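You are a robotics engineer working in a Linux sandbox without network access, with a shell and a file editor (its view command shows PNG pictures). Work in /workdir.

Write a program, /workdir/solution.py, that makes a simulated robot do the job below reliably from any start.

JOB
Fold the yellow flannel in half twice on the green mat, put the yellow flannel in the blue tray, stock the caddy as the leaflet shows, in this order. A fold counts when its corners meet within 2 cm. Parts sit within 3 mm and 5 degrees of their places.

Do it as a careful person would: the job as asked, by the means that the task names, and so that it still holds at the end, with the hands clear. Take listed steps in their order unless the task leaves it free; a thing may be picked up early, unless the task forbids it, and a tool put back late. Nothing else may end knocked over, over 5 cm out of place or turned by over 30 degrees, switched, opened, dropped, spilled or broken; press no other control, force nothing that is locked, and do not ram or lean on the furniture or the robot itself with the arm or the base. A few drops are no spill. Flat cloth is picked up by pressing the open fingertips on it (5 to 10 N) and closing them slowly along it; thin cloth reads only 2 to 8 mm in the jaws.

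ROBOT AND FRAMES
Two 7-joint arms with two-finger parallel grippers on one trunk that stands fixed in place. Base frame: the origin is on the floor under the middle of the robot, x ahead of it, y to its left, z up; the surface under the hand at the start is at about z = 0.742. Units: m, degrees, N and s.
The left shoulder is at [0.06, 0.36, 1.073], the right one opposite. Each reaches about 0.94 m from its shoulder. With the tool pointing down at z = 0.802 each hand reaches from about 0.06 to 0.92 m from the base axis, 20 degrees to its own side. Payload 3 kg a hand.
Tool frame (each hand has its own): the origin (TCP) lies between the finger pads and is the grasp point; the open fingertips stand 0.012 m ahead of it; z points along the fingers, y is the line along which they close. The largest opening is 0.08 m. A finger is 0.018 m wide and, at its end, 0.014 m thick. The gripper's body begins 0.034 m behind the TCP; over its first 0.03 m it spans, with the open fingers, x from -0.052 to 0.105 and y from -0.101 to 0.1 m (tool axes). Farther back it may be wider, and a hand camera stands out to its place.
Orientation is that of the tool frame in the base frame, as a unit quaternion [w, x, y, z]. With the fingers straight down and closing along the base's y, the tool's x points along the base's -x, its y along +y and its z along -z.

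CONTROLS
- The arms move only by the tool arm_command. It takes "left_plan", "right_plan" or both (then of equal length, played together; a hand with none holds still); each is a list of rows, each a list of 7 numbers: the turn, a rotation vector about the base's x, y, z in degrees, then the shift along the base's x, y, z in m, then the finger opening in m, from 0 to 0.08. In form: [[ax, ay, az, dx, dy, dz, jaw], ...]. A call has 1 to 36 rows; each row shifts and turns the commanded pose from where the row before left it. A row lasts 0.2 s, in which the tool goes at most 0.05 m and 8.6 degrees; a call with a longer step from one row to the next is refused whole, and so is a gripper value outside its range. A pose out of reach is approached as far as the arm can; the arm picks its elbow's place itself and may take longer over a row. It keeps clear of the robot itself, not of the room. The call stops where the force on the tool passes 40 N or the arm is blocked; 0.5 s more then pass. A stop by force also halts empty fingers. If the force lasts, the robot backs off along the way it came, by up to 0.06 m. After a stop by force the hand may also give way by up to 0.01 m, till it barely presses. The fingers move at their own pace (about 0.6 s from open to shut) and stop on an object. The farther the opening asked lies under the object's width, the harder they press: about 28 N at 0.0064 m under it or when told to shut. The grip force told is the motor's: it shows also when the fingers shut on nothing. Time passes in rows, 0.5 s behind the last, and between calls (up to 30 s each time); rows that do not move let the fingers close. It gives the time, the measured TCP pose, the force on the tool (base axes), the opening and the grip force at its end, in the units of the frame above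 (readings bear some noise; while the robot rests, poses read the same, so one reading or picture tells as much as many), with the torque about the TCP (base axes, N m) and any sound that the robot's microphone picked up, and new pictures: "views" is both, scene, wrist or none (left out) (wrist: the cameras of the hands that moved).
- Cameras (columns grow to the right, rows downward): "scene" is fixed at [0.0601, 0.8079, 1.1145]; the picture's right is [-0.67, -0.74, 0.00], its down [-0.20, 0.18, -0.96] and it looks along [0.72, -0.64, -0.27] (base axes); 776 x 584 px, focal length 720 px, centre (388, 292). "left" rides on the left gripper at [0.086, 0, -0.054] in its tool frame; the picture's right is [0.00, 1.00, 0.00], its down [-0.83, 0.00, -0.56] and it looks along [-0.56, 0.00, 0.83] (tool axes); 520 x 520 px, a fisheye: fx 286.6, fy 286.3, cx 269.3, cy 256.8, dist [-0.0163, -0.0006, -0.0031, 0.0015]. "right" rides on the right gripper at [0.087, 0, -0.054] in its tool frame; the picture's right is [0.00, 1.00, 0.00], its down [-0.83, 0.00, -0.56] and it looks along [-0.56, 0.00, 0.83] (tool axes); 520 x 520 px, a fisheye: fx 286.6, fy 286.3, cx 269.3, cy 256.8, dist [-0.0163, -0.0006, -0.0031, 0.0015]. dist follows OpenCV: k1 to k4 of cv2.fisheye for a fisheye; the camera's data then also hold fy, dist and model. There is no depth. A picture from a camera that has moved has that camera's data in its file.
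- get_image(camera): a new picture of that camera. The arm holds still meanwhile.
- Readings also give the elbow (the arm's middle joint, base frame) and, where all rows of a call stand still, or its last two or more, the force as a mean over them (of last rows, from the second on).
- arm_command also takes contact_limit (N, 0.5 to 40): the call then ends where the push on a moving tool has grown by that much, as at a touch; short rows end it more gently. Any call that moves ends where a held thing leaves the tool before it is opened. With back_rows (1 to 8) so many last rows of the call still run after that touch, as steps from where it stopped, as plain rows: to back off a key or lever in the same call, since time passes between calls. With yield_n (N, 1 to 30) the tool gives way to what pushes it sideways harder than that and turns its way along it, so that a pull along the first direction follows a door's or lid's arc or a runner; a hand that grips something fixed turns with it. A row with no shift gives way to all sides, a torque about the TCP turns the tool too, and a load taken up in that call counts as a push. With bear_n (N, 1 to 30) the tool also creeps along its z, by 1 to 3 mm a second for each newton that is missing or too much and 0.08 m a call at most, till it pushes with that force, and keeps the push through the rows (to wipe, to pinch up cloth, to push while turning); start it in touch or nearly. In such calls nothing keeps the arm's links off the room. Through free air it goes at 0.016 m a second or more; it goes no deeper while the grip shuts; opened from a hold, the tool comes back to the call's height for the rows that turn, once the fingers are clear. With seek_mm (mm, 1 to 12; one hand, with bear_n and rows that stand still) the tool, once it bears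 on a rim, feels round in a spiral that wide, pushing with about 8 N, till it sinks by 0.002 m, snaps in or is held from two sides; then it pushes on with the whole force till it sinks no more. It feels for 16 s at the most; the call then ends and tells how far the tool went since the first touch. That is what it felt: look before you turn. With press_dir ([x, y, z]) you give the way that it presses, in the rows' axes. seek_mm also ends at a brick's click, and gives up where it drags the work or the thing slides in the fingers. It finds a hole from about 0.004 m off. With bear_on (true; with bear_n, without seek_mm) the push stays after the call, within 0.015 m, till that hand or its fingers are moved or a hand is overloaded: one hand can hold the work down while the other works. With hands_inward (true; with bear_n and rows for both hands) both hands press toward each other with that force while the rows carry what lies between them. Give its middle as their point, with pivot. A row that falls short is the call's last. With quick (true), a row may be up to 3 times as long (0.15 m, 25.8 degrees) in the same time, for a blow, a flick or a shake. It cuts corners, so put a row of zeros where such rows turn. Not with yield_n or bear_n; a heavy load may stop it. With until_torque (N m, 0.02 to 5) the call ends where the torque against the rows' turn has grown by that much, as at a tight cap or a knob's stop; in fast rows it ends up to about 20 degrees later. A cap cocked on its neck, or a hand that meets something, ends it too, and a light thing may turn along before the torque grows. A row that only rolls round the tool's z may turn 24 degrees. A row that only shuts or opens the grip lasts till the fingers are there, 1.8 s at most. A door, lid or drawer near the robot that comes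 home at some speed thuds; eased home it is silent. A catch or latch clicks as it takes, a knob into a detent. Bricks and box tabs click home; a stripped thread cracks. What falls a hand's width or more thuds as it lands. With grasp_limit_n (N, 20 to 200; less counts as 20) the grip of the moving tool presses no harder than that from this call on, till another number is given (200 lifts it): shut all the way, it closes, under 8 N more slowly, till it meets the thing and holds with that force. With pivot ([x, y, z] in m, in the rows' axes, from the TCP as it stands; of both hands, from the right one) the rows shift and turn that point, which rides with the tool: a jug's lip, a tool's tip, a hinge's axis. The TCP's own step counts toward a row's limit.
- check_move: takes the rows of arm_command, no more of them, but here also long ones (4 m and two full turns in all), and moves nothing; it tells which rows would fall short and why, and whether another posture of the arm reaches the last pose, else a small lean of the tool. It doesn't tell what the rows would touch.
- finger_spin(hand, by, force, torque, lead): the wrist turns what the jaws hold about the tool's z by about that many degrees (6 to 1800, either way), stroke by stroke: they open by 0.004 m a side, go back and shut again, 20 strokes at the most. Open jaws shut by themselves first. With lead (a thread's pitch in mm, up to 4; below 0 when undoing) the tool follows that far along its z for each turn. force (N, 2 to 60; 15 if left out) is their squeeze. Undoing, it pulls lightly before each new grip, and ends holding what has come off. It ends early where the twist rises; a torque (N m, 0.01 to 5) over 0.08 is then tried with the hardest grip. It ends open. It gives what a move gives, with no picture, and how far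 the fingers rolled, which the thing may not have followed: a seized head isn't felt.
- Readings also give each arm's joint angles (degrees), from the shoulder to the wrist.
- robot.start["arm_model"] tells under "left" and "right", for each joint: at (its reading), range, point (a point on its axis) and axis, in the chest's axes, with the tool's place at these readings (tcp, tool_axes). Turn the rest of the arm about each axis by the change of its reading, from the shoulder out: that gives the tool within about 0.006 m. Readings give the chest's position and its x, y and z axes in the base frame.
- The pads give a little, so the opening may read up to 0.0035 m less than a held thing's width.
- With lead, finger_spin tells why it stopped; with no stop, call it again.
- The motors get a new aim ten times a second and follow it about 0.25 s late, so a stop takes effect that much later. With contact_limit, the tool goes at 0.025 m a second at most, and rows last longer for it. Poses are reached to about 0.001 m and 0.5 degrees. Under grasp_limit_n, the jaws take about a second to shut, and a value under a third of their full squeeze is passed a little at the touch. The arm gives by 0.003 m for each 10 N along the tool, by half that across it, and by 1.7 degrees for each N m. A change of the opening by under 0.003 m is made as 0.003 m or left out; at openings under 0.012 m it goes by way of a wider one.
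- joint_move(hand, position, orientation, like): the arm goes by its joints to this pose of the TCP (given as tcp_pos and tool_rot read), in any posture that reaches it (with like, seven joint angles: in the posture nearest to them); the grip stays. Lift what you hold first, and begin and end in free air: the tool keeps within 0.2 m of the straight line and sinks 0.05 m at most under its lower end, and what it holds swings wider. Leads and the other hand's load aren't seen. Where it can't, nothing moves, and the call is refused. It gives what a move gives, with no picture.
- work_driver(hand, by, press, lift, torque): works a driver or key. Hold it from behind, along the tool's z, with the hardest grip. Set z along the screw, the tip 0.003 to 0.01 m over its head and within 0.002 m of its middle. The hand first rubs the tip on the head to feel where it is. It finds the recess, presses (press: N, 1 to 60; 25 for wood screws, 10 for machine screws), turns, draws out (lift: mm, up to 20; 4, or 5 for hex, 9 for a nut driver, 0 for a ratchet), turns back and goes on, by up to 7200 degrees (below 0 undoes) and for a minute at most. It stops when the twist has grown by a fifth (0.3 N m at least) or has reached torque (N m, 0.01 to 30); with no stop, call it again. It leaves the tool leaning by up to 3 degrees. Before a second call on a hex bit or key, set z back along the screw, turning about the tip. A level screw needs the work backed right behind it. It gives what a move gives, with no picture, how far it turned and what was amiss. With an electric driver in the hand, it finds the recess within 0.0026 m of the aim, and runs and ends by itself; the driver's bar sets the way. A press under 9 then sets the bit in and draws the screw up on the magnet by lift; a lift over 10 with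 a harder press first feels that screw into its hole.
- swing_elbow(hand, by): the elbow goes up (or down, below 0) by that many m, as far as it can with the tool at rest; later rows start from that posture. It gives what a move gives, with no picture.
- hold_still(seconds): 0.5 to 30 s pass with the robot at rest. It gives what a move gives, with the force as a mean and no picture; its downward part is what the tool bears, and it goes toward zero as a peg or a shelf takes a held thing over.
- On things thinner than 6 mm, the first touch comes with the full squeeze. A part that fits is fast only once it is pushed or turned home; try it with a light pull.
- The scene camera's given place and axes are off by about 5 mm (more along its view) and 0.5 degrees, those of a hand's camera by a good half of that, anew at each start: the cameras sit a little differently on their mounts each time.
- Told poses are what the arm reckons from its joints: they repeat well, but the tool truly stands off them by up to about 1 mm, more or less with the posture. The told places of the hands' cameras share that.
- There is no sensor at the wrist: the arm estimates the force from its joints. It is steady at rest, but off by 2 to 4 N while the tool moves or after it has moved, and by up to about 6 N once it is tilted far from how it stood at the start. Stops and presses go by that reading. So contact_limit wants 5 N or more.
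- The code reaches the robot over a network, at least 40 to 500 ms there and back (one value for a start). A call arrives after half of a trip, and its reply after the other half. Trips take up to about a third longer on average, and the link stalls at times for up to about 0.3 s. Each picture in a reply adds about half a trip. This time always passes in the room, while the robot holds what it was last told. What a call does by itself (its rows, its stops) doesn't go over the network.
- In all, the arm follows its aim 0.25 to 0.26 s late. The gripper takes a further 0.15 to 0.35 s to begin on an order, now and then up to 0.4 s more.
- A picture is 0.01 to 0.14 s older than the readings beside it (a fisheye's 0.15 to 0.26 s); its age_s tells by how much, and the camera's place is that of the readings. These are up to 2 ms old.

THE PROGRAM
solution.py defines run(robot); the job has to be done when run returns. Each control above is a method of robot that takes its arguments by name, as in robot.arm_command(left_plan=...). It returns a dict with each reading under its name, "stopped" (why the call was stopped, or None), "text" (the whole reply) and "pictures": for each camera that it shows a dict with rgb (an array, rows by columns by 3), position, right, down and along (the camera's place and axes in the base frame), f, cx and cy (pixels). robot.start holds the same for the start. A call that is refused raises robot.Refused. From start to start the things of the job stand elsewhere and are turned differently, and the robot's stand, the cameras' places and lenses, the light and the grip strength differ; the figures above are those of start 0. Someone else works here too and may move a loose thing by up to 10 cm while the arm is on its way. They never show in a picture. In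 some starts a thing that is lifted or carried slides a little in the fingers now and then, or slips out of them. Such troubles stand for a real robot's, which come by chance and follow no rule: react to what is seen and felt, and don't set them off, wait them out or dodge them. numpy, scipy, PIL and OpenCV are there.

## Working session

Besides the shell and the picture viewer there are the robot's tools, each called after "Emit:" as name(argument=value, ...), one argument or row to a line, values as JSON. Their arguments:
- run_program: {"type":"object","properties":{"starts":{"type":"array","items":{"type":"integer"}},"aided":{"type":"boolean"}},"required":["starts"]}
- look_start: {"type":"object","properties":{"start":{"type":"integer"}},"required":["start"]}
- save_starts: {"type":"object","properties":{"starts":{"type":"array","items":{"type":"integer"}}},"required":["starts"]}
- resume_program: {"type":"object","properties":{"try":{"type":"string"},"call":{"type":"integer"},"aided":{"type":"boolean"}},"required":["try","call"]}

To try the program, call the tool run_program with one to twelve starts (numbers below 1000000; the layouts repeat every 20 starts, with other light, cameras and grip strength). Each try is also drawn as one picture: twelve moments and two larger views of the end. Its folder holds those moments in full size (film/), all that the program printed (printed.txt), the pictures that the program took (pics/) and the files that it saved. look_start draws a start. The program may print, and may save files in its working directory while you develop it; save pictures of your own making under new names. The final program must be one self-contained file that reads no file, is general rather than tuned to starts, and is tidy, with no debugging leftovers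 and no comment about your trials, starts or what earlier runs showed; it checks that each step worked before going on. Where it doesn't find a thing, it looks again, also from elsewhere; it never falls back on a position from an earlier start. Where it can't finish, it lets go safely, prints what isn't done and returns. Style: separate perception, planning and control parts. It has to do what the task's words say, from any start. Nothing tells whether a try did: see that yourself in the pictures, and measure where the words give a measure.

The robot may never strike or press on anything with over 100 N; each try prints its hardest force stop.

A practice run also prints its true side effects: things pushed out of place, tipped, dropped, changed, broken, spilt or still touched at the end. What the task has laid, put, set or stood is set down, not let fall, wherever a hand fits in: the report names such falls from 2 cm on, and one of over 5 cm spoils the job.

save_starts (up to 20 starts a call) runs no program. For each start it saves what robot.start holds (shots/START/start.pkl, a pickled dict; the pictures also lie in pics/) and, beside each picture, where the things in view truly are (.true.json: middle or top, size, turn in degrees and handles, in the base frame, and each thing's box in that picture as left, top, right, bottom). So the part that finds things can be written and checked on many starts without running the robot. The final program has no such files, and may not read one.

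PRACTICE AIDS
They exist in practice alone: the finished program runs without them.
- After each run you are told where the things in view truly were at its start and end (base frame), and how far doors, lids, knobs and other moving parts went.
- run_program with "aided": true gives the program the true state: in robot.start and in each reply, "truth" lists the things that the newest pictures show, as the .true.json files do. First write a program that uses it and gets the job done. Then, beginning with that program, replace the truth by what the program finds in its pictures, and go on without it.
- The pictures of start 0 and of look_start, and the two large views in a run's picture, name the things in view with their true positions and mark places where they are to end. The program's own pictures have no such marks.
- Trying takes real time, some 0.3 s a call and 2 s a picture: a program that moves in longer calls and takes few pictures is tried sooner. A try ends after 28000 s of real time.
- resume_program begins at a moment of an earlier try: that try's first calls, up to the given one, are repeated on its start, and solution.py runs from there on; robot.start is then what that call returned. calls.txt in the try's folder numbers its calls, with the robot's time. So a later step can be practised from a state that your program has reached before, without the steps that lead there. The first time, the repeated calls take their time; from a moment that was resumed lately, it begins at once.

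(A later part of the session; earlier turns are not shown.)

View /workdir/v/a.png

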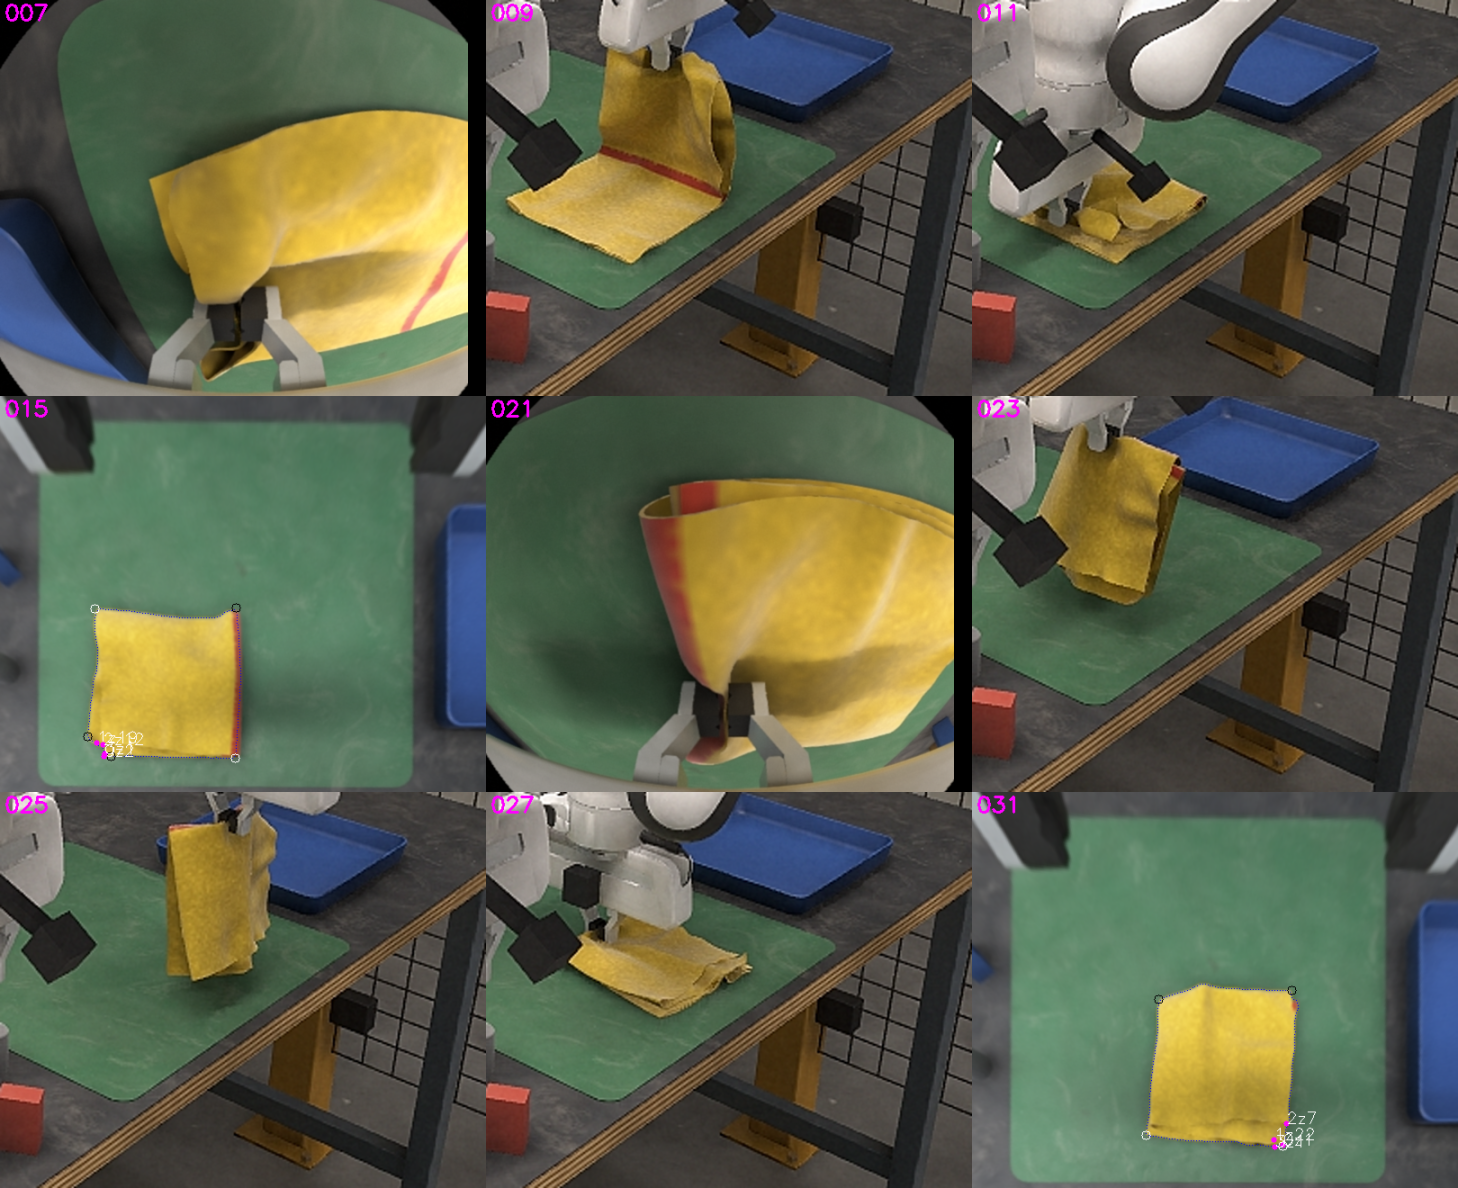

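```bash
cd /workdir; ls; wc -l src/*.py; cat harness.py; cat src/a_base.py
```

```text
__pycache__
cam.py
dev.py
harness.py
lg.sh
mont.py
pics
runs
shots
show.py
solution.py
src
start0
tops.py
v
view.py
zoom.py
  120 src/a_base.py
  260 src/b_see.py
   76 src/d_ctl.py
  193 src/e_cloth.py
   11 src/z_run.py
  660 total
"""Development wrapper: logs every call and keeps the flannel's views."""
import glob, time, builtins, traceback, numpy as np, cv2, types, sys, pickle, json
from PIL import Image
def log(*a):
    with open('log.txt','a') as f: builtins.print(*[np.round(x,4).tolist() if isinstance(x,(np.ndarray,float)) else x for x in a],file=f)
def build():
    return ''.join(open(f).read() for f in sorted(glob.glob('/workdir/src/*.py')))
def load():
    m=types.ModuleType('sol'); sys.modules['sol']=m; m.note=log
    src=build(); open('sol_used.py','w').write(src) if 'runs' in __import__('os').getcwd() else None
    import linecache; linecache.cache['sol.py']=(len(src),None,src.splitlines(True),'sol.py')
    exec(compile(src,'sol.py','exec'),m.__dict__); return m
def thing(o,name):
    for t in o.get('truth') or []:
        if t['name']==name: return t
class Proxy:
    def __init__(s,r): s._r=r; s.start=r.start; s.Refused=r.Refused; s.n=0; s.last=r.start; s.read=r.start; s.pic=None
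    def __getattr__(s,name):
        def f(**kw):
            t=time.time(); s.n+=1
            fr=[x.name for x in traceback.extract_stack() if x.filename=='sol.py' and x.name not in('play','run','<lambda>')]
            try: o=getattr(s._r,name)(**kw)
            except Exception as e: log(f'[{s.n}] {name} REFUSED',e,kw); raise
            s.last=o
            if 'left_tcp_pos' in o: s.read=o
            ex={k:v for k,v in kw.items() if not k.endswith('_plan')}
            for c,p in o.get('pictures',{}).items():
                Image.fromarray(p['rgb']).save(f'c{s.n:03d}_{c}.png')
                json.dump({**{k:(v.tolist() if hasattr(v,'tolist') else v) for k,v in p.items() if k!='rgb'},'truth':o.get('truth'),'pose':{k:v for k,v in getattr(s,'read',{}).items() if k.startswith(c+'_')}},open(f'c{s.n:03d}_{c}.json','w'))
            fl=thing(o,'yellow flannel') if name=='get_image' else None
            log(f"[{s.n}] {'>'.join(fr[-3:])} t={o.get('clock','')} r={time.time()-t:.0f}",ex or '',('STOP '+o['stopped'][:90]) if o.get('stopped') else '',
                *[f"{h[0]}:{o[h+'_tcp_pos']} F{o[h+'_ft_force']} w{o[h+'_gripper_width']} g{o[h+'_gripper_force']}" for h in('left','right') if h+'_plan' in kw],
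                *( [fl['own_corners'],fl['lies_open']] if fl else []),*[v for k,v in o.items() if 'sound' in k or 'heard' in k])
            return o
        return f
def draw(m,f,truth,label):
    i=np.clip(f.plan.image,0,255).astype(np.uint8).copy(); P=lambda p: tuple(int(round(v)) for v in ((np.array(p[:2])-f.plan.low)/f.plan.step)[::-1])
    for p in f.outline[::3]: cv2.circle(i,P(p),0,(0,0,255),-1)
    for c in f.corners(): cv2.circle(i,P(c.tip),5,(255,255,255) if c.square else (0,0,0),1)
    for a,b in f.free_edges(): cv2.line(i,P(a.tip),P(b.tip),(0,255,255),1)
    i=i[::-1,::-1].copy(); H,W=i.shape[:2]
    if truth:
        for k,c in enumerate(truth['own_corners']):
            q=P(c); q=(W-1-q[0],H-1-q[1]); cv2.circle(i,q,3,(255,0,255),-1); cv2.putText(i,f'{k}z{int((c[2]-0.742)*1000)}',q,0,0.6,(255,255,255),1)
    return i[90:-70,90:-70]
def setup(robot):
    m=load(); p=Proxy(robot); init=m.Flannel.__init__
    def wrapped(self,*a,**k):
        init(self,*a,**k); Image.fromarray(draw(m,self,thing(p.last,'yellow flannel'),'')).save(f'top{p.n:03d}.png')
    m.Flannel.__init__=wrapped
    return m,p
def run(robot,f=None):
    m,p=setup(robot)
    try: (f or (lambda m,p:m.run(p)))(m,p)
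    except Exception as e:
        log(traceback.format_exc()); print('EXC',repr(e)[:200],'at call',p.n)
"""Fold the flannel twice on the mat, lay it in the tray, then stock the polishing caddy.

The file has four parts: geometry, perception, planning and control; run() is at the end.
Lengths are in metres, angles in degrees, all places in the robot's base frame.
"""
import itertools
from dataclasses import dataclass, field, replace

import cv2
import numpy as np
from scipy import ndimage, optimize
from scipy.spatial.transform import Rotation

# ======================================================================================
# Geometry
# ======================================================================================

HANDS = ("left", "right")
SHOULDER = {"left": np.array([0.06, 0.36, 1.073]), "right": np.array([0.06, -0.36, 1.073])}
WRIST_BEHIND, WRIST_ASIDE = 0.207, 0.088    # the wrist's centre as seen from the TCP
EASY_STRETCH, FULL_STRETCH = 0.700, 0.716   # shoulder to wrist: with room to spare, and at most
TIP_AHEAD, FINGER_HALF_WIDTH, JAW_MAX = 0.012, 0.009, 0.08
FINGERS_DOWN = Rotation.from_matrix(np.diag([-1.0, 1.0, -1.0]))
MAT_Z, BENCH_Z = 0.742, 0.740
UP = np.array([0.0, 0.0, 1.0])


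class Trouble(Exception):
    """A step did not work out; the message says how."""


def unit(v):
    v = np.asarray(v, float)
    return v / max(np.linalg.norm(v), 1e-12)


def heading(angle):
    return np.array([np.cos(np.radians(angle)), np.sin(np.radians(angle))])


def angle_of(v):
    return float(np.degrees(np.arctan2(v[1], v[0])))


def wrap(angle, period=360.0):
    return (angle + period / 2) % period - period / 2


def left_of(v):
    return np.array([-v[1], v[0]])


def at(xy, z):
    return np.array([xy[0], xy[1], z], float)


def turn2d(angle):
    return np.column_stack([heading(angle), left_of(heading(angle))])


@dataclass(frozen=True, eq=False)
class Pose:
    """A hand's pose: turned by yaw about the vertical, then leant so that the fingers point
    along the level vector lean, by as many degrees as it is long. At yaw 0 the fingers close
    along y and the camera is on the robot's side. Yaw is not wrapped: it follows the wrist."""
    pos: np.ndarray
    yaw: float = 0.0
    lean: np.ndarray = field(default_factory=lambda: np.zeros(2))

    @property
    def rotation(self):
        leaning = Rotation.from_rotvec([self.lean[1], -self.lean[0], 0], degrees=True)
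        return leaning * Rotation.from_euler("z", self.yaw, degrees=True) * FINGERS_DOWN

    @property
    def axes(self):
        return self.rotation.as_matrix()

    @staticmethod
    def from_rotation(pos, rotation, near_yaw):
        fingers = rotation.as_matrix()[:, 2]
        lean = unit(fingers[:2]) * np.degrees(np.arccos(np.clip(-fingers[2], -1, 1)))
        rest = rotation.as_matrix().T @ Pose(pos, 0.0, lean).axes
        yaw = np.degrees(np.arctan2(rest[1, 0], rest[0, 0]))
        return Pose(np.asarray(pos, float), near_yaw + wrap(yaw - near_yaw), lean)

    def shifted(self, by):
        return replace(self, pos=self.pos + by)

    def raised(self, by):
        return self.shifted(by * UP)

    def blend(self, other, share):
        return Pose(self.pos + share * (other.pos - self.pos), self.yaw + share * (other.yaw - self.yaw),
                    self.lean + share * (other.lean - self.lean))


def bearing(hand, pos):
    """The direction from the hand's shoulder to a place."""
    return angle_of(np.asarray(pos)[:2] - SHOULDER[hand][:2])


def stretch(hand, pose):
    """How far from the shoulder the wrist must be for this pose."""
    fingers = pose.axes[:, 2]
    span = pose.pos - WRIST_BEHIND * fingers - SHOULDER[hand]
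    along = span @ fingers
    return np.hypot(np.linalg.norm(span - along * fingers) - WRIST_ASIDE, along)


def reaching(hand, pos, yaw=0.0, most=60):
    """The pose at pos that leans away from the shoulder just as far as the arm's reach asks."""
    away = heading(bearing(hand, pos))
    for tilt in range(0, most + 1, 2):
        pose = Pose(np.asarray(pos, float), yaw, tilt * away)
        if stretch(hand, pose) < EASY_STRETCH:
            break
    return pose
```

```bash
cd /workdir; cat src/b_see.py
```

```text
# ======================================================================================
# Perception: cameras and colours
# ======================================================================================

class View:
    """A picture with its camera, white-balanced and held as brightness and two log colour ratios."""

    def __init__(self, picture):
        self.rgb = np.asarray(picture["rgb"])
        self.position = np.array(picture["position"], float)
        told = np.array([picture["right"], picture["down"], picture["along"]], float)
        self.axes = Rotation.from_matrix(told).as_matrix()
        self.focal = np.array([picture["f"], picture.get("fy", picture["f"])], float)
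        self.centre = np.array([picture["cx"], picture["cy"]], float)
        self.dist = np.array(picture["dist"], float) if "dist" in picture else None
        self.image = self._balanced(self.rgb)

    @staticmethod
    def _balanced(rgb):
        image = rgb.astype(np.float32) + 2
        light, red, blue = colour_ratios(cv2.blur(image, (5, 5))[40:330:4, 60:-60:4])
        grey = (np.abs(red) < 0.16) & (np.abs(blue + 0.03) < 0.2) & (light > 25) & (light < 130)
        if grey.sum() > 150:
            image *= np.exp([-np.median(red[grey]), 0, -np.median(blue[grey])]).astype(np.float32)
        return image

    def project(self, points):
        local = (np.asarray(points, float) - self.position) @ self.axes.T
        if self.dist is None:
            return self.centre + self.focal * local[..., :2] / np.maximum(local[..., 2:], 1e-6)
        radius = np.maximum(np.hypot(local[..., 0], local[..., 1]), 1e-9)
        return self.centre + self.focal * local[..., :2] * (self._bent(np.arctan2(radius, local[..., 2])) / radius)[..., None]

    def _bent(self, theta):
        t2, k = theta * theta, self.dist
        return theta * (1 + t2 * (k[0] + t2 * (k[1] + t2 * (k[2] + t2 * k[3]))))

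    def rays(self, pixels):
        flat = (np.asarray(pixels, float) - self.centre) / self.focal
        if self.dist is None:
            local = np.concatenate([flat, np.ones_like(flat[..., :1])], -1)
            return local / np.linalg.norm(local, axis=-1, keepdims=True) @ self.axes
        bent = np.maximum(np.linalg.norm(flat, axis=-1, keepdims=True), 1e-9)
        theta = bent
        for _ in range(4):
            theta = theta * bent / self._bent(theta)
        return np.concatenate([flat / bent * np.sin(theta), np.cos(theta)], -1) @ self.axes

    def on_plane(self, pixels, z):
        rays = self.rays(pixels)
        return self.position + rays * (z - self.position[2]) / np.minimum(rays[..., 2:], -1e-6)

    def shows(self, pixels):
        """Whether pixels lie in the lens's circle and clear of the hand's own body."""
        u, v = pixels[..., 0], pixels[..., 1]
        inside = (u > 1) & (v > 1) & (u < self.rgb.shape[1] - 2) & (v < self.rgb.shape[0] - 2)
        if self.dist is None:
            return inside
        du, dv = u - self.centre[0], v - self.centre[1]
        return inside & (np.hypot(du, dv) < 290) & (dv < 175 - 0.0009 * du ** 2)


def colour_ratios(image):
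    """Brightness, log(red / green) and log(blue / green)."""
    return image.mean(-1), np.log(image[..., 0] / image[..., 1]), np.log(image[..., 2] / image[..., 1])


COLOURS = {
    "yellow": lambda light, red, blue: (red > -0.08) & (red < 0.42) & (blue < -0.32 - 1.3 * np.maximum(red, 0)),
    "warm": lambda light, red, blue: (red > -0.05) & (blue < -0.2 + 0.5 * np.maximum(red, 0)),
    "wood": lambda light, red, blue: (red > 0.1) & (red < 0.5) & (blue < -1.4 * red) & (blue > -0.25 - 1.6 * red),
    "orange": lambda light, red, blue: (red > 0.4) & (blue < -0.7 * red) & (blue > -1.6 * red),
    "red": lambda light, red, blue: (red > 0.45) & (blue > -0.55 * red),
    "blue": lambda light, red, blue: (red < -0.15) & (blue > 0.25),
    "green": lambda light, red, blue: (red < -0.17) & (blue < -0.08),
}


class Plan:
    """A view redrawn as seen from straight above, true to scale at the height z."""

    def __init__(self, view, low, high, z, step=0.001):
        self.low, self.step = np.asarray(low, float), step
        shape = np.round((np.asarray(high) - self.low) / step).astype(int)
        grid = self.low + step * np.moveaxis(np.indices(shape), 0, -1)
        pixels = view.project(np.dstack([grid, np.full(shape, z)])).astype(np.float32)
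        self.seen = view.shows(pixels)
        self.image = cv2.remap(view.image, pixels[..., 0], pixels[..., 1], cv2.INTER_LINEAR,
                               borderMode=cv2.BORDER_REPLICATE)
        self.ratios = colour_ratios(cv2.GaussianBlur(self.image, (0, 0), 0.0008 / step))

    def colour(self, name):
        return COLOURS[name](*self.ratios) & self.seen & (self.ratios[0] > 12)

    def places(self, cells):
        return self.low + self.step * np.asarray(cells, float)

    def sample(self, grid, places):
        cells = (np.asarray(places) - self.low) / self.step
        return ndimage.map_coordinates(grid.astype(np.float32), np.moveaxis(cells, -1, 0), order=1, cval=0.0)

    def outline(self, mask):
        """The anticlockwise outline of a mask's largest patch, in even steps."""
        contours, _ = cv2.findContours(mask.astype(np.uint8), cv2.RETR_EXTERNAL, cv2.CHAIN_APPROX_NONE)
        points = self.places(max(contours, key=cv2.contourArea)[:, 0, ::-1])
        if cv2.contourArea(points.astype(np.float32), oriented=True) < 0:
            points = points[::-1]
        points = ndimage.gaussian_filter1d(points, 1.0, axis=0, mode="wrap")
        walked = np.concatenate([[0], np.cumsum(np.linalg.norm(np.diff(points, axis=0), axis=1))])
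        even = np.arange(0, walked[-1], 0.001)
        return np.column_stack([np.interp(even, walked, points[:, k]) for k in (0, 1)])


def largest(mask):
    labels, count = ndimage.label(mask)
    if count == 0:
        return mask
    return labels == 1 + np.argmax(np.bincount(labels.ravel())[1:])


def disc(radius):
    return cv2.getStructuringElement(cv2.MORPH_ELLIPSE, (2 * radius + 1, 2 * radius + 1))


def opened(mask, radius):
    return cv2.morphologyEx(mask.astype(np.uint8), cv2.MORPH_OPEN, disc(radius)) > 0


def closed(mask, radius):
    return cv2.morphologyEx(mask.astype(np.uint8), cv2.MORPH_CLOSE, disc(radius)) > 0


def grown(mask, radius):
    return cv2.dilate(mask.astype(np.uint8), disc(radius)) > 0


@dataclass(frozen=True, eq=False)
class Rectangle:
    middle: np.ndarray
    size: np.ndarray        # along the axis at yaw, and across it
    yaw: float

    @staticmethod
    def around(points):
        """The smallest rectangle round some points, with its yaw within 45 degrees of x."""
        middle, size, yaw = cv2.minAreaRect((np.asarray(points) * 1000).astype(np.float32))
        swapped = round((yaw - wrap(yaw, 90)) / 90) % 2
        return Rectangle(np.array(middle) / 1000, np.array(size[::-1] if swapped else size) / 1000, wrap(yaw, 90))

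    def place(self, along, across):
        return self.middle + turn2d(self.yaw) @ [along, across]

    def local(self, places):
        return (np.asarray(places) - self.middle) @ turn2d(self.yaw)

    def outside_by(self, places):
        """How far places lie outside the rectangle; below 0 inside."""
        return (np.abs(self.local(places)) - self.size / 2).max(-1)

    @property
    def corners(self):
        return np.array([self.place(*(self.size / 2 * s)) for s in ((-1, -1), (1, -1), (1, 1), (-1, 1))])


def find_mat(view):
    """The green mat's rectangle, or None unless the view shows all of it."""
    plan = Plan(view, (0.35, -0.75), (1.2, 0.65), MAT_Z, 0.002)
    patch = largest(opened(plan.colour("green"), 5))
    if patch.sum() * plan.step ** 2 < 0.06:
        return None
    mat = Rectangle.around(plan.places(np.argwhere(patch)))
    return mat if np.all(mat.size > 0.36) and np.all(mat.size < 0.48) else None


# ======================================================================================
# Perception: the flannel
# ======================================================================================

FLANNEL_SIDE = 0.30
FLANNEL_Z = MAT_Z + 0.002


@dataclass(frozen=True, eq=False)
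class Corner:
    """A corner of an outline, with the directions of its two edges and how far they run straight."""
    tip: np.ndarray
    ahead: np.ndarray       # anticlockwise along the outline
    back: np.ndarray
    run_ahead: float
    run_back: float

    @property
    def angle(self):
        return float(np.degrees(np.arccos(np.clip(self.ahead @ self.back, -1, 1))))

    @property
    def inward(self):
        return unit(self.ahead + self.back)

    @property
    def square(self):
        return abs(self.angle - 90) < 14 and min(self.run_ahead, self.run_back) > 0.035


class Flannel:
    """The flannel's silhouette on the bench, as one view shows it."""

    def __init__(self, view, middle, z=FLANNEL_Z):
        self.view = view
        self.plan = plan = Plan(view, middle - (0.32, 0.36), middle + (0.32, 0.36), z)
        core = largest(closed(opened(plan.colour("yellow"), 2), 9))
        self.mask = ndimage.binary_fill_holes(largest(opened(plan.colour("warm") & grown(core, 6), 1)))
        self.area = self.mask.sum() * plan.step ** 2
        if self.area < 0.001:
            raise Trouble("the flannel is not in view")
        self.outline = plan.outline(self.mask)
        self.middle = plan.places(np.argwhere(self.mask).mean(0))
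        self.depth = (ndimage.distance_transform_edt(self.mask) - ndimage.distance_transform_edt(~self.mask)) * plan.step

    def inside_by(self, places):
        return self.plan.sample(self.depth + 1, places) - 1

    def farthest(self, direction):
        return self.outline[np.argmax(self.outline @ direction)]

    def corners(self):
        """The outline's sharp convex corners."""
        line, reach = self.outline, 18
        ahead, back = np.roll(line, -reach, 0) - line, np.roll(line, reach, 0) - line
        inner = np.degrees(np.arctan2(ahead[:, 0] * back[:, 1] - ahead[:, 1] * back[:, 0], (ahead * back).sum(1))) % 360
        peaks = np.flatnonzero((inner == ndimage.minimum_filter1d(inner, 2 * reach + 1, mode="wrap")) & (inner < 135))
        return [self._corner_at(index) for index in peaks]

    def _corner_at(self, index):
        edges = []
        for way in (1, -1):
            points = self.outline[(index + way * np.arange(4, 300)) % len(self.outline)]
            start = points[:28].mean(0)
            direction = unit(points[18:28].mean(0) - points[:10].mean(0))
            off = np.abs((points - start) @ left_of(direction)) > 0.002 + 0.1 * np.abs((points - start) @ direction)
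            edges.append((start, direction, 0.004 + 0.001 * (np.argmax(off) if off.any() else len(off))))
        (p, u, run_u), (q, v, run_v) = edges
        tip = self.outline[index]
        if abs(u @ left_of(v)) > 0.5:
            meeting = p + u * ((q - p) @ left_of(v)) / (u @ left_of(v))
            tip = meeting if np.linalg.norm(meeting - tip) < 0.006 else tip
        return Corner(tip, u, v, run_u, run_v)

    def free_edges(self):
        """Pairs of square corners, in anticlockwise order, that end one whole edge lying flat."""
        found = []
        for first, second in itertools.permutations([c for c in self.corners() if c.square], 2):
            edge = second.tip - first.tip
            along = unit(edge)
            if (abs(np.linalg.norm(edge) - FLANNEL_SIDE + 0.005) < 0.02
                    and first.ahead @ along > 0.94 and second.back @ along < -0.94):
                found.append((first, second))
        return found
```

```bash
cd /workdir; cat src/d_ctl.py src/e_cloth.py src/z_run.py; cat solution.py
```

```text
# ======================================================================================
# Control: moving the hands
# ======================================================================================

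class Arms:
    """Straight moves of one or both hands, their grips and their cameras."""

    ROWS, MOST_TURN = 36, 8.0

    def __init__(self, robot):
        self.robot = robot
        self.reading = robot.start
        self.jaw = {hand: 0.0 if self.reading[hand + "_gripper_force"] > 8 else JAW_MAX for hand in HANDS}

    def pose(self, hand):
        pos = np.array(self.reading[hand + "_tcp_pos"], float)
        w, x, y, z = self.reading[hand + "_tool_rot"]
        roll = self.reading[hand + "_joint angles"][6] * (1 if hand == "left" else -1)
        return Pose.from_rotation(pos, Rotation.from_quat([x, y, z, w]), bearing(hand, pos) + roll)

    def width(self, hand):
        return float(self.reading[hand + "_gripper_width"])

    def force(self, hand):
        return np.array(self.reading.get(hand + "_mean force", self.reading[hand + "_ft_force"]), float)

    def torque(self, hand):
        return np.array(self.reading[hand + "_torque"], float)

    def look(self, camera):
        return View(self.robot.get_image(camera=camera)["pictures"][camera])

    def wait(self, seconds):
        self.reading = self.robot.hold_still(seconds=seconds)

    def play(self, rows, **options):
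        """Send rows (hand -> list); returns why the call was stopped, or None."""
        plans = {hand + "_plan": [[float(v) for v in row] for row in plan] for hand, plan in rows.items()}
        self.reading = self.robot.arm_command(**plans, **options)
        self.jaw.update({hand: float(plan[-1][6]) for hand, plan in rows.items()})
        return self.reading["stopped"]

    def rows_along(self, paths, speed):
        """Rows that take the hands through their waypoints in step, at this speed in m/s."""
        now = {hand: self.pose(hand) for hand in paths}
        rows = {hand: [] for hand in paths}
        for goals in zip(*paths.values()):
            legs = {hand: (now[hand], goal) for hand, goal in zip(paths, goals)}
            count = max(max(np.linalg.norm(b.pos - a.pos) / (0.2 * speed),
                            np.hypot(b.yaw - a.yaw, 1.2 * np.linalg.norm(b.lean - a.lean)) / self.MOST_TURN)
                        for a, b in legs.values())
            count = max(1, int(np.ceil(count)))
            for hand, (a, b) in legs.items():
                poses = [a.blend(b, k / count) for k in range(count + 1)]
                rows[hand] += [[*(q.rotation * p.rotation.inv()).as_rotvec(degrees=True), *(q.pos - p.pos), self.jaw[hand]]
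                               for p, q in zip(poses, poses[1:])]
                now[hand] = b
        return rows

    def move(self, speed=0.22, **paths):
        """Move hands (left=, right=: a pose or a list of as many) and make sure that they arrive."""
        paths = {hand: path if isinstance(path, list) else [path] for hand, path in paths.items()}
        rows = self.rows_along(paths, speed)
        for first in range(0, len(next(iter(rows.values()))), self.ROWS):
            stopped = self.play({hand: plan[first:first + self.ROWS] for hand, plan in rows.items()})
            if stopped:
                raise Trouble(stopped)
        for hand, path in paths.items():
            if np.linalg.norm(self.pose(hand).pos - path[-1].pos) > 0.012:
                raise Trouble(f"the {hand} hand fell short of {np.round(path[-1].pos, 3)}")

    def grip(self, **jaws):
        """Open or shut hands (left=, right=: the opening) where they are."""
        self.play({hand: [[0] * 6 + [jaw]] for hand, jaw in jaws.items()})


# ======================================================================================
# Planning: grips on the flannel
# ======================================================================================

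PINCH_JAW, PINCH_FORCE = 0.042, 9.0
CLOTH_WIDTH = 0.0008        # shut jaws that read more than this hold cloth
EDGE_INSET, SIDE_INSET = 0.011, 0.02    # where the outer fingertip stands from a corner's two edges
DOWN = [0.0, 0.0, -1.0]


@dataclass(frozen=True, eq=False)
class Pinch:
    """Open fingertips set on the cloth at pose; while they close, the hand shifts by drift."""
    pose: Pose
    jaw: float = PINCH_JAW
    drift: np.ndarray = field(default_factory=lambda: np.zeros(2))


def pinch_pose(hand, spot, yaw, layers=1):
    """The pose with both fingertips on the cloth at spot, tipped about their line if reach asks for it."""
    for tilt in range(0, 29, 2):
        sin, cos = np.sin(np.radians(tilt)), np.cos(np.radians(tilt))
        ahead = TIP_AHEAD * sin - (FINGER_HALF_WIDTH - 0.003) * cos * min(tilt / 6, 1)
        height = TIP_AHEAD * cos + (FINGER_HALF_WIDTH - 0.003) * sin
        pose = Pose(at(spot - ahead * heading(yaw), MAT_Z + 0.002 * layers + height), yaw, tilt * heading(yaw))
        if stretch(hand, pose) < EASY_STRETCH + 0.005:
            return pose
    return None


def edge_pinch(hand, tip, along, inward, jaw=PINCH_JAW):
    """The pinch at a corner that raises a ridge along one of its edges; the inner finger stands still."""
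    yaw = (-90 if hand == "left" else 90) + wrap(angle_of(along) - (-90 if hand == "left" else 90))
    pose = pinch_pose(hand, tip + SIDE_INSET * along + (EDGE_INSET + jaw / 2) * inward, yaw)
    return None if pose is None else Pinch(pose, jaw, jaw / 2 * inward)


def plan_pinch(hand, flannel, target, yaws, jaw=PINCH_JAW, margin=0.008):
    """The pinch nearest to target that has both fingertips on the cloth; earlier yaws are preferred."""
    offsets = 0.002 * np.moveaxis(np.mgrid[-35:36, -35:36], 0, -1).reshape(-1, 2)
    spots, best = target + offsets, None
    for rank, yaw in enumerate(yaws):
        span = (jaw / 2 + 0.004) * left_of(heading(yaw))
        room = np.min([flannel.inside_by(spots + share * span) for share in (-1, 0, 1)], axis=0)
        cost = np.linalg.norm(offsets, axis=1) + 10 * np.maximum(margin - room, 0) + 0.001 * rank
        index = np.argmin(cost)
        pose = pinch_pose(hand, spots[index], yaw)
        if pose is not None and (best is None or cost[index] < best[0]):
            best = cost[index], pose
    if best is None:
        raise Trouble(f"the flannel is out of the {hand} hand's reach")
    return best[1]


def yaws_about(yaw, spread=45):
    return [yaw + turn for turn in sorted(range(-spread, spread + 1, 15), key=abs)]


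# ======================================================================================
# Control: the flannel
# ======================================================================================

class Folder:
    """Opens the flannel out, folds it and lays it in the tray."""

    def __init__(self, arms, mat):
        self.arms, self.mat = arms, mat
        self.near = mat.middle[0] - mat.size[0] / 2     # x of the mat's edge on the robot's side
        self.lane = mat.middle[1] - 0.025               # y along which the flannel is laid

    def spot(self, ahead, aside, height):
        return np.array([self.near + ahead, self.lane + aside, MAT_Z + height])

    def hover(self, hand, ahead, aside, height, yaw=0.0):
        return reaching(hand, self.spot(ahead, aside, height), yaw)

    def park(self, hand):
        return self.hover(hand, -0.03, 0.36 if hand == "left" else -0.36, 0.26)

    def see(self, hand):
        return Flannel(self.arms.look(hand), self.mat.middle)

    def holds(self, hand):
        return self.arms.jaw[hand] == 0 and self.arms.width(hand) > CLOTH_WIDTH

    def pinch(self, pinches, force=PINCH_FORCE, thick=0.003):
        """Press the open fingertips on the cloth, close them slowly, ease off; returns the hands that failed."""
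        arms = self.arms
        arms.jaw.update({hand: p.jaw for hand, p in pinches.items()})
        arms.move(**{hand: [p.pose.raised(0.07), p.pose.raised(thick + 0.01), p.pose.raised(thick)]
                     for hand, p in pinches.items()})
        self.press(pinches, force, 6)
        self.level(pinches, force)
        for _ in range(3):
            rows = {}
            for hand, p in pinches.items():
                gap = max(arms.width(hand), 0.0)
                rows[hand] = [[0, 0, 0, *(p.drift * gap / p.jaw / 7), 1e-4, width]
                              for width in [*np.linspace(gap, min(gap, 0.011), 6)[1:], 0, 0]]
            if not arms.play(rows, bear_n=force, press_dir=DOWN):
                break
            arms.jaw.update({hand: max(arms.width(hand), 0.0) for hand in pinches})
            self.press(pinches, force, 4)
        arms.play({hand: [[0, 0, 0, 0, 0, 0.001, 0]] * 4 + [[0, 0, 0, 0, 0, 0.003, 0]] * 3 for hand in pinches})
        return [hand for hand in pinches if not self.holds(hand)]

    def press(self, hands, force, rows):
        self.arms.play({hand: [[0] * 6 + [self.arms.jaw[hand]]] * rows for hand in hands}, bear_n=force, press_dir=DOWN)

    def level(self, pinches, force):
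        """Roll the pressing hands until both fingertips bear a share of the load."""
        for _ in range(3):
            turns = {}
            for hand, p in pinches.items():
                axis = at(heading(p.pose.yaw), 0)
                share = self.arms.torque(hand) @ axis / (force * (p.jaw / 2 + 0.007))
                turns[hand] = 1.2 * np.sign(share) * axis * (abs(share) > 0.7)
                note("share", hand, share)
            if not any(turn.any() for turn in turns.values()):
                return
            self.arms.play({hand: [[*turn / 2, 0, 0, 0, pinches[hand].jaw]] * 2 + [[0] * 6 + [pinches[hand].jaw]] * 3
                            for hand, turn in turns.items()}, bear_n=force, press_dir=DOWN)

    def unpinch(self, pinches, force=5.0):
        """Undo pinches with the fingertips bearing lightly, so that their ridges are smoothed out."""
        self.press(pinches, force, 5)
        self.arms.play({hand: [[0, 0, 0, *(-p.drift / 8), 1e-4, width] for width in np.linspace(0, p.jaw, 9)[1:]]
                        + [[0, 0, 0, 0, 0, 1e-4, p.jaw]] for hand, p in pinches.items()}, bear_n=force, press_dir=DOWN)
        self.arms.move(speed=0.12, **{hand: self.arms.pose(hand).raised(0.06) for hand in pinches})

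    def let_go(self, *hands, rise=0.07):
        self.arms.grip(**dict.fromkeys(hands, PINCH_JAW))
        self.arms.move(speed=0.12, **{hand: self.arms.pose(hand).raised(rise) for hand in hands})

    def take(self, hand, lookout, choose, yaws, thick=0.003):
        """Look from lookout, pinch the place that choose picks on the flannel; tries again after a miss."""
        for attempt in range(4):
            self.arms.jaw[hand] = JAW_MAX
            self.arms.move(**{hand: lookout})
            flannel = self.see(hand)
            jaw = PINCH_JAW + 0.006 * attempt
            pose = plan_pinch(hand, flannel, choose(flannel), yaws, jaw, 0.008 + 0.002 * attempt)
            if not self.pinch({hand: pose}, jaw, PINCH_FORCE + min(attempt, 1), thick):
                return pose
            self.let_go(hand)
        raise Trouble(f"the {hand} hand gets no hold of the flannel")

    def trail_out(self):
        """Let the flannel hang from the right hand and draw it out over the mat: it ends in a corner."""
        arms = self.arms
        yaw = bearing("right", self.spot(0.13, 0, 0))
        arms.move(speed=0.2, right=[arms.pose("right").raised(0.1), self.hover("right", 0.13, 0.10, 0.47, yaw)])
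        arms.wait(0.8)
        arms.move(speed=0.15, right=[self.hover("right", 0.13, aside, height, yaw)
                                     for aside, height in ((-0.08, 0.29), (-0.26, 0.13), (-0.31, 0.12))])

    def both(self, ahead, height, left, right):
        return dict(left=self.hover("left", ahead, left, height), right=self.hover("right", ahead, right, height))

    def carry(self, stations, left, right, speed=0.13):
        """Move both hands, at these sideways places, through (ahead, height) stations."""
        steps = [self.both(ahead, height, left, right) for ahead, height in stations]
        self.arms.move(speed=speed, **{hand: [step[hand] for step in steps] for hand in HANDS})

    def open_out(self):
        arms = self.arms
        arms.move(left=self.park("left"))
        self.take("right", self.hover("right", 0.13, 0, 0.26), lambda f: f.farthest(unit([-0.3, -1])),
                  yaws_about(15), thick=0.01)
        self.trail_out()
        pose = self.take("left", self.hover("left", 0.17, 0.04, 0.22), lambda f: f.farthest([0, 1]), yaws_about(-30, 30),
                         thick=0.005)
        span = np.linalg.norm(pose.pos - arms.pose("right").pos) - 0.005
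        note("span", span)
        left, right = 0.16, 0.16 - span
        self.carry([(0.08, 0.15), (0.05, 0.29)], left, right, 0.18)
        arms.wait(0.8)
        self.carry([(0.17, 0.15), (0.25, 0.07), (0.27, 0.06)], left, right)
        self.let_go("right")
        held = arms.pose("left").pos[:2]
        self.take("right", self.hover("right", 0.09, -0.1, 0.22), lambda f: f.farthest([-1, 0]), yaws_about(-45, 15))
        arms.move(**{hand: arms.pose(hand).raised(0.06) for hand in HANDS})
        self.carry([(0.1, 0.2), (0.05, 0.345)], 0.125, -0.125, 0.18)
        arms.wait(0.8)
        self.arms.look("scene")
        self.carry([(0.17, 0.17), (0.27, 0.06), (0.28, 0.03)], 0.125, -0.125)
        self.let_go(*HANDS)
        arms.jaw["right"] = JAW_MAX
        arms.move(left=[arms.pose("left").raised(0.06), self.park("left")],
                  right=[arms.pose("right").raised(0.06), self.hover("right", 0.11, 0, 0.26)])
        return self.see("right")


def locate_mat(arms):
    arms.move(left=Pose(np.array([0.48, 0.36, 1.03])), right=Pose(np.array([0.62, -0.08, 1.06])))
    return find_mat(arms.look("right"))


def run(robot):
    arms = Arms(robot)
    mat = locate_mat(arms)
    note("mat", mat.middle, mat.size, mat.yaw)
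    flannel = Folder(arms, mat).open_out()
    print("edges", len(flannel.free_edges()), round(flannel.area / 0.09, 2))
import sys; sys.path.insert(0,'/workdir')
import harness, numpy as np
from harness import log
from dataclasses import replace
def f(m,p):
    A=m.Arms(p); mat=m.Rectangle(np.array([0.758,-0.12]),np.array([0.41,0.42]),0); F=m.Folder(A,mat)
    def survey():
        A.jaw['right']=0.08
        A.move(right=[A.pose('right').raised(0.06),F.hover('right',0.08,0,0.24)])
        return F.see('right')
    def scoop(edge,inward,yaw,jaw=0.032,out=0.006):
        edge=np.array(edge); inward=np.array(inward,float)
        pose=m.pinch_pose('right',edge+(jaw/2-out)*inward,yaw,1)
        pose=replace(pose,lean=pose.lean+1.8*inward)
        P={'right':m.Pinch(pose,jaw,jaw/2*inward)}
        A.move(right=pose.raised(0.08))
        log('failed',F.pinch(P))
        A.look('right')
    A.move(left=m.Pose(np.array([0.45,0.45,1.05])))
    scoop((0.667,-0.298),(0,1),0)
    Q=lambda y,h:m.Pose(np.array([0.667,y,0.742+h]))
    A.move(speed=0.12,right=[Q(-0.25,0.07),Q(-0.145,0.145)]); A.look('scene')
    A.move(speed=0.12,right=[Q(-0.06,0.09),Q(-0.01,0.03),Q(-0.008,0.022)]); A.look('scene')
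    A.grip(right=0.02)
    A.move(speed=0.1,right=Q(0.03,0.022))
    fl=survey()
    o=fl.outline; c=fl.middle; near=o[(np.abs(o[:,0]-0.667)<0.005)]; y=near[:,1].min(); log('spine',y)
    scoop((0.667,y),(0,1),0)
    A.move(speed=0.1,right=[Q(y+0.06,0.1),Q(y+0.08,0.19)])
    A.look('scene')
    A.move(speed=0.12,right=[F.hover('right',0.06,0,0.19,90)])
    A.look('scene')
    A.move(speed=0.12,right=[F.hover('right',a,0,h,90) for a,h in[(-0.03,0.19),(-0.03,0.12),(0.08,0.09),(0.18,0.03),(0.19,0.025)]])
    A.look('scene')
    A.grip(right=0.025)
    A.move(speed=0.1,right=F.hover('right',0.225,0,0.027,90))
    survey()
def run(robot): harness.run(robot,f)
```

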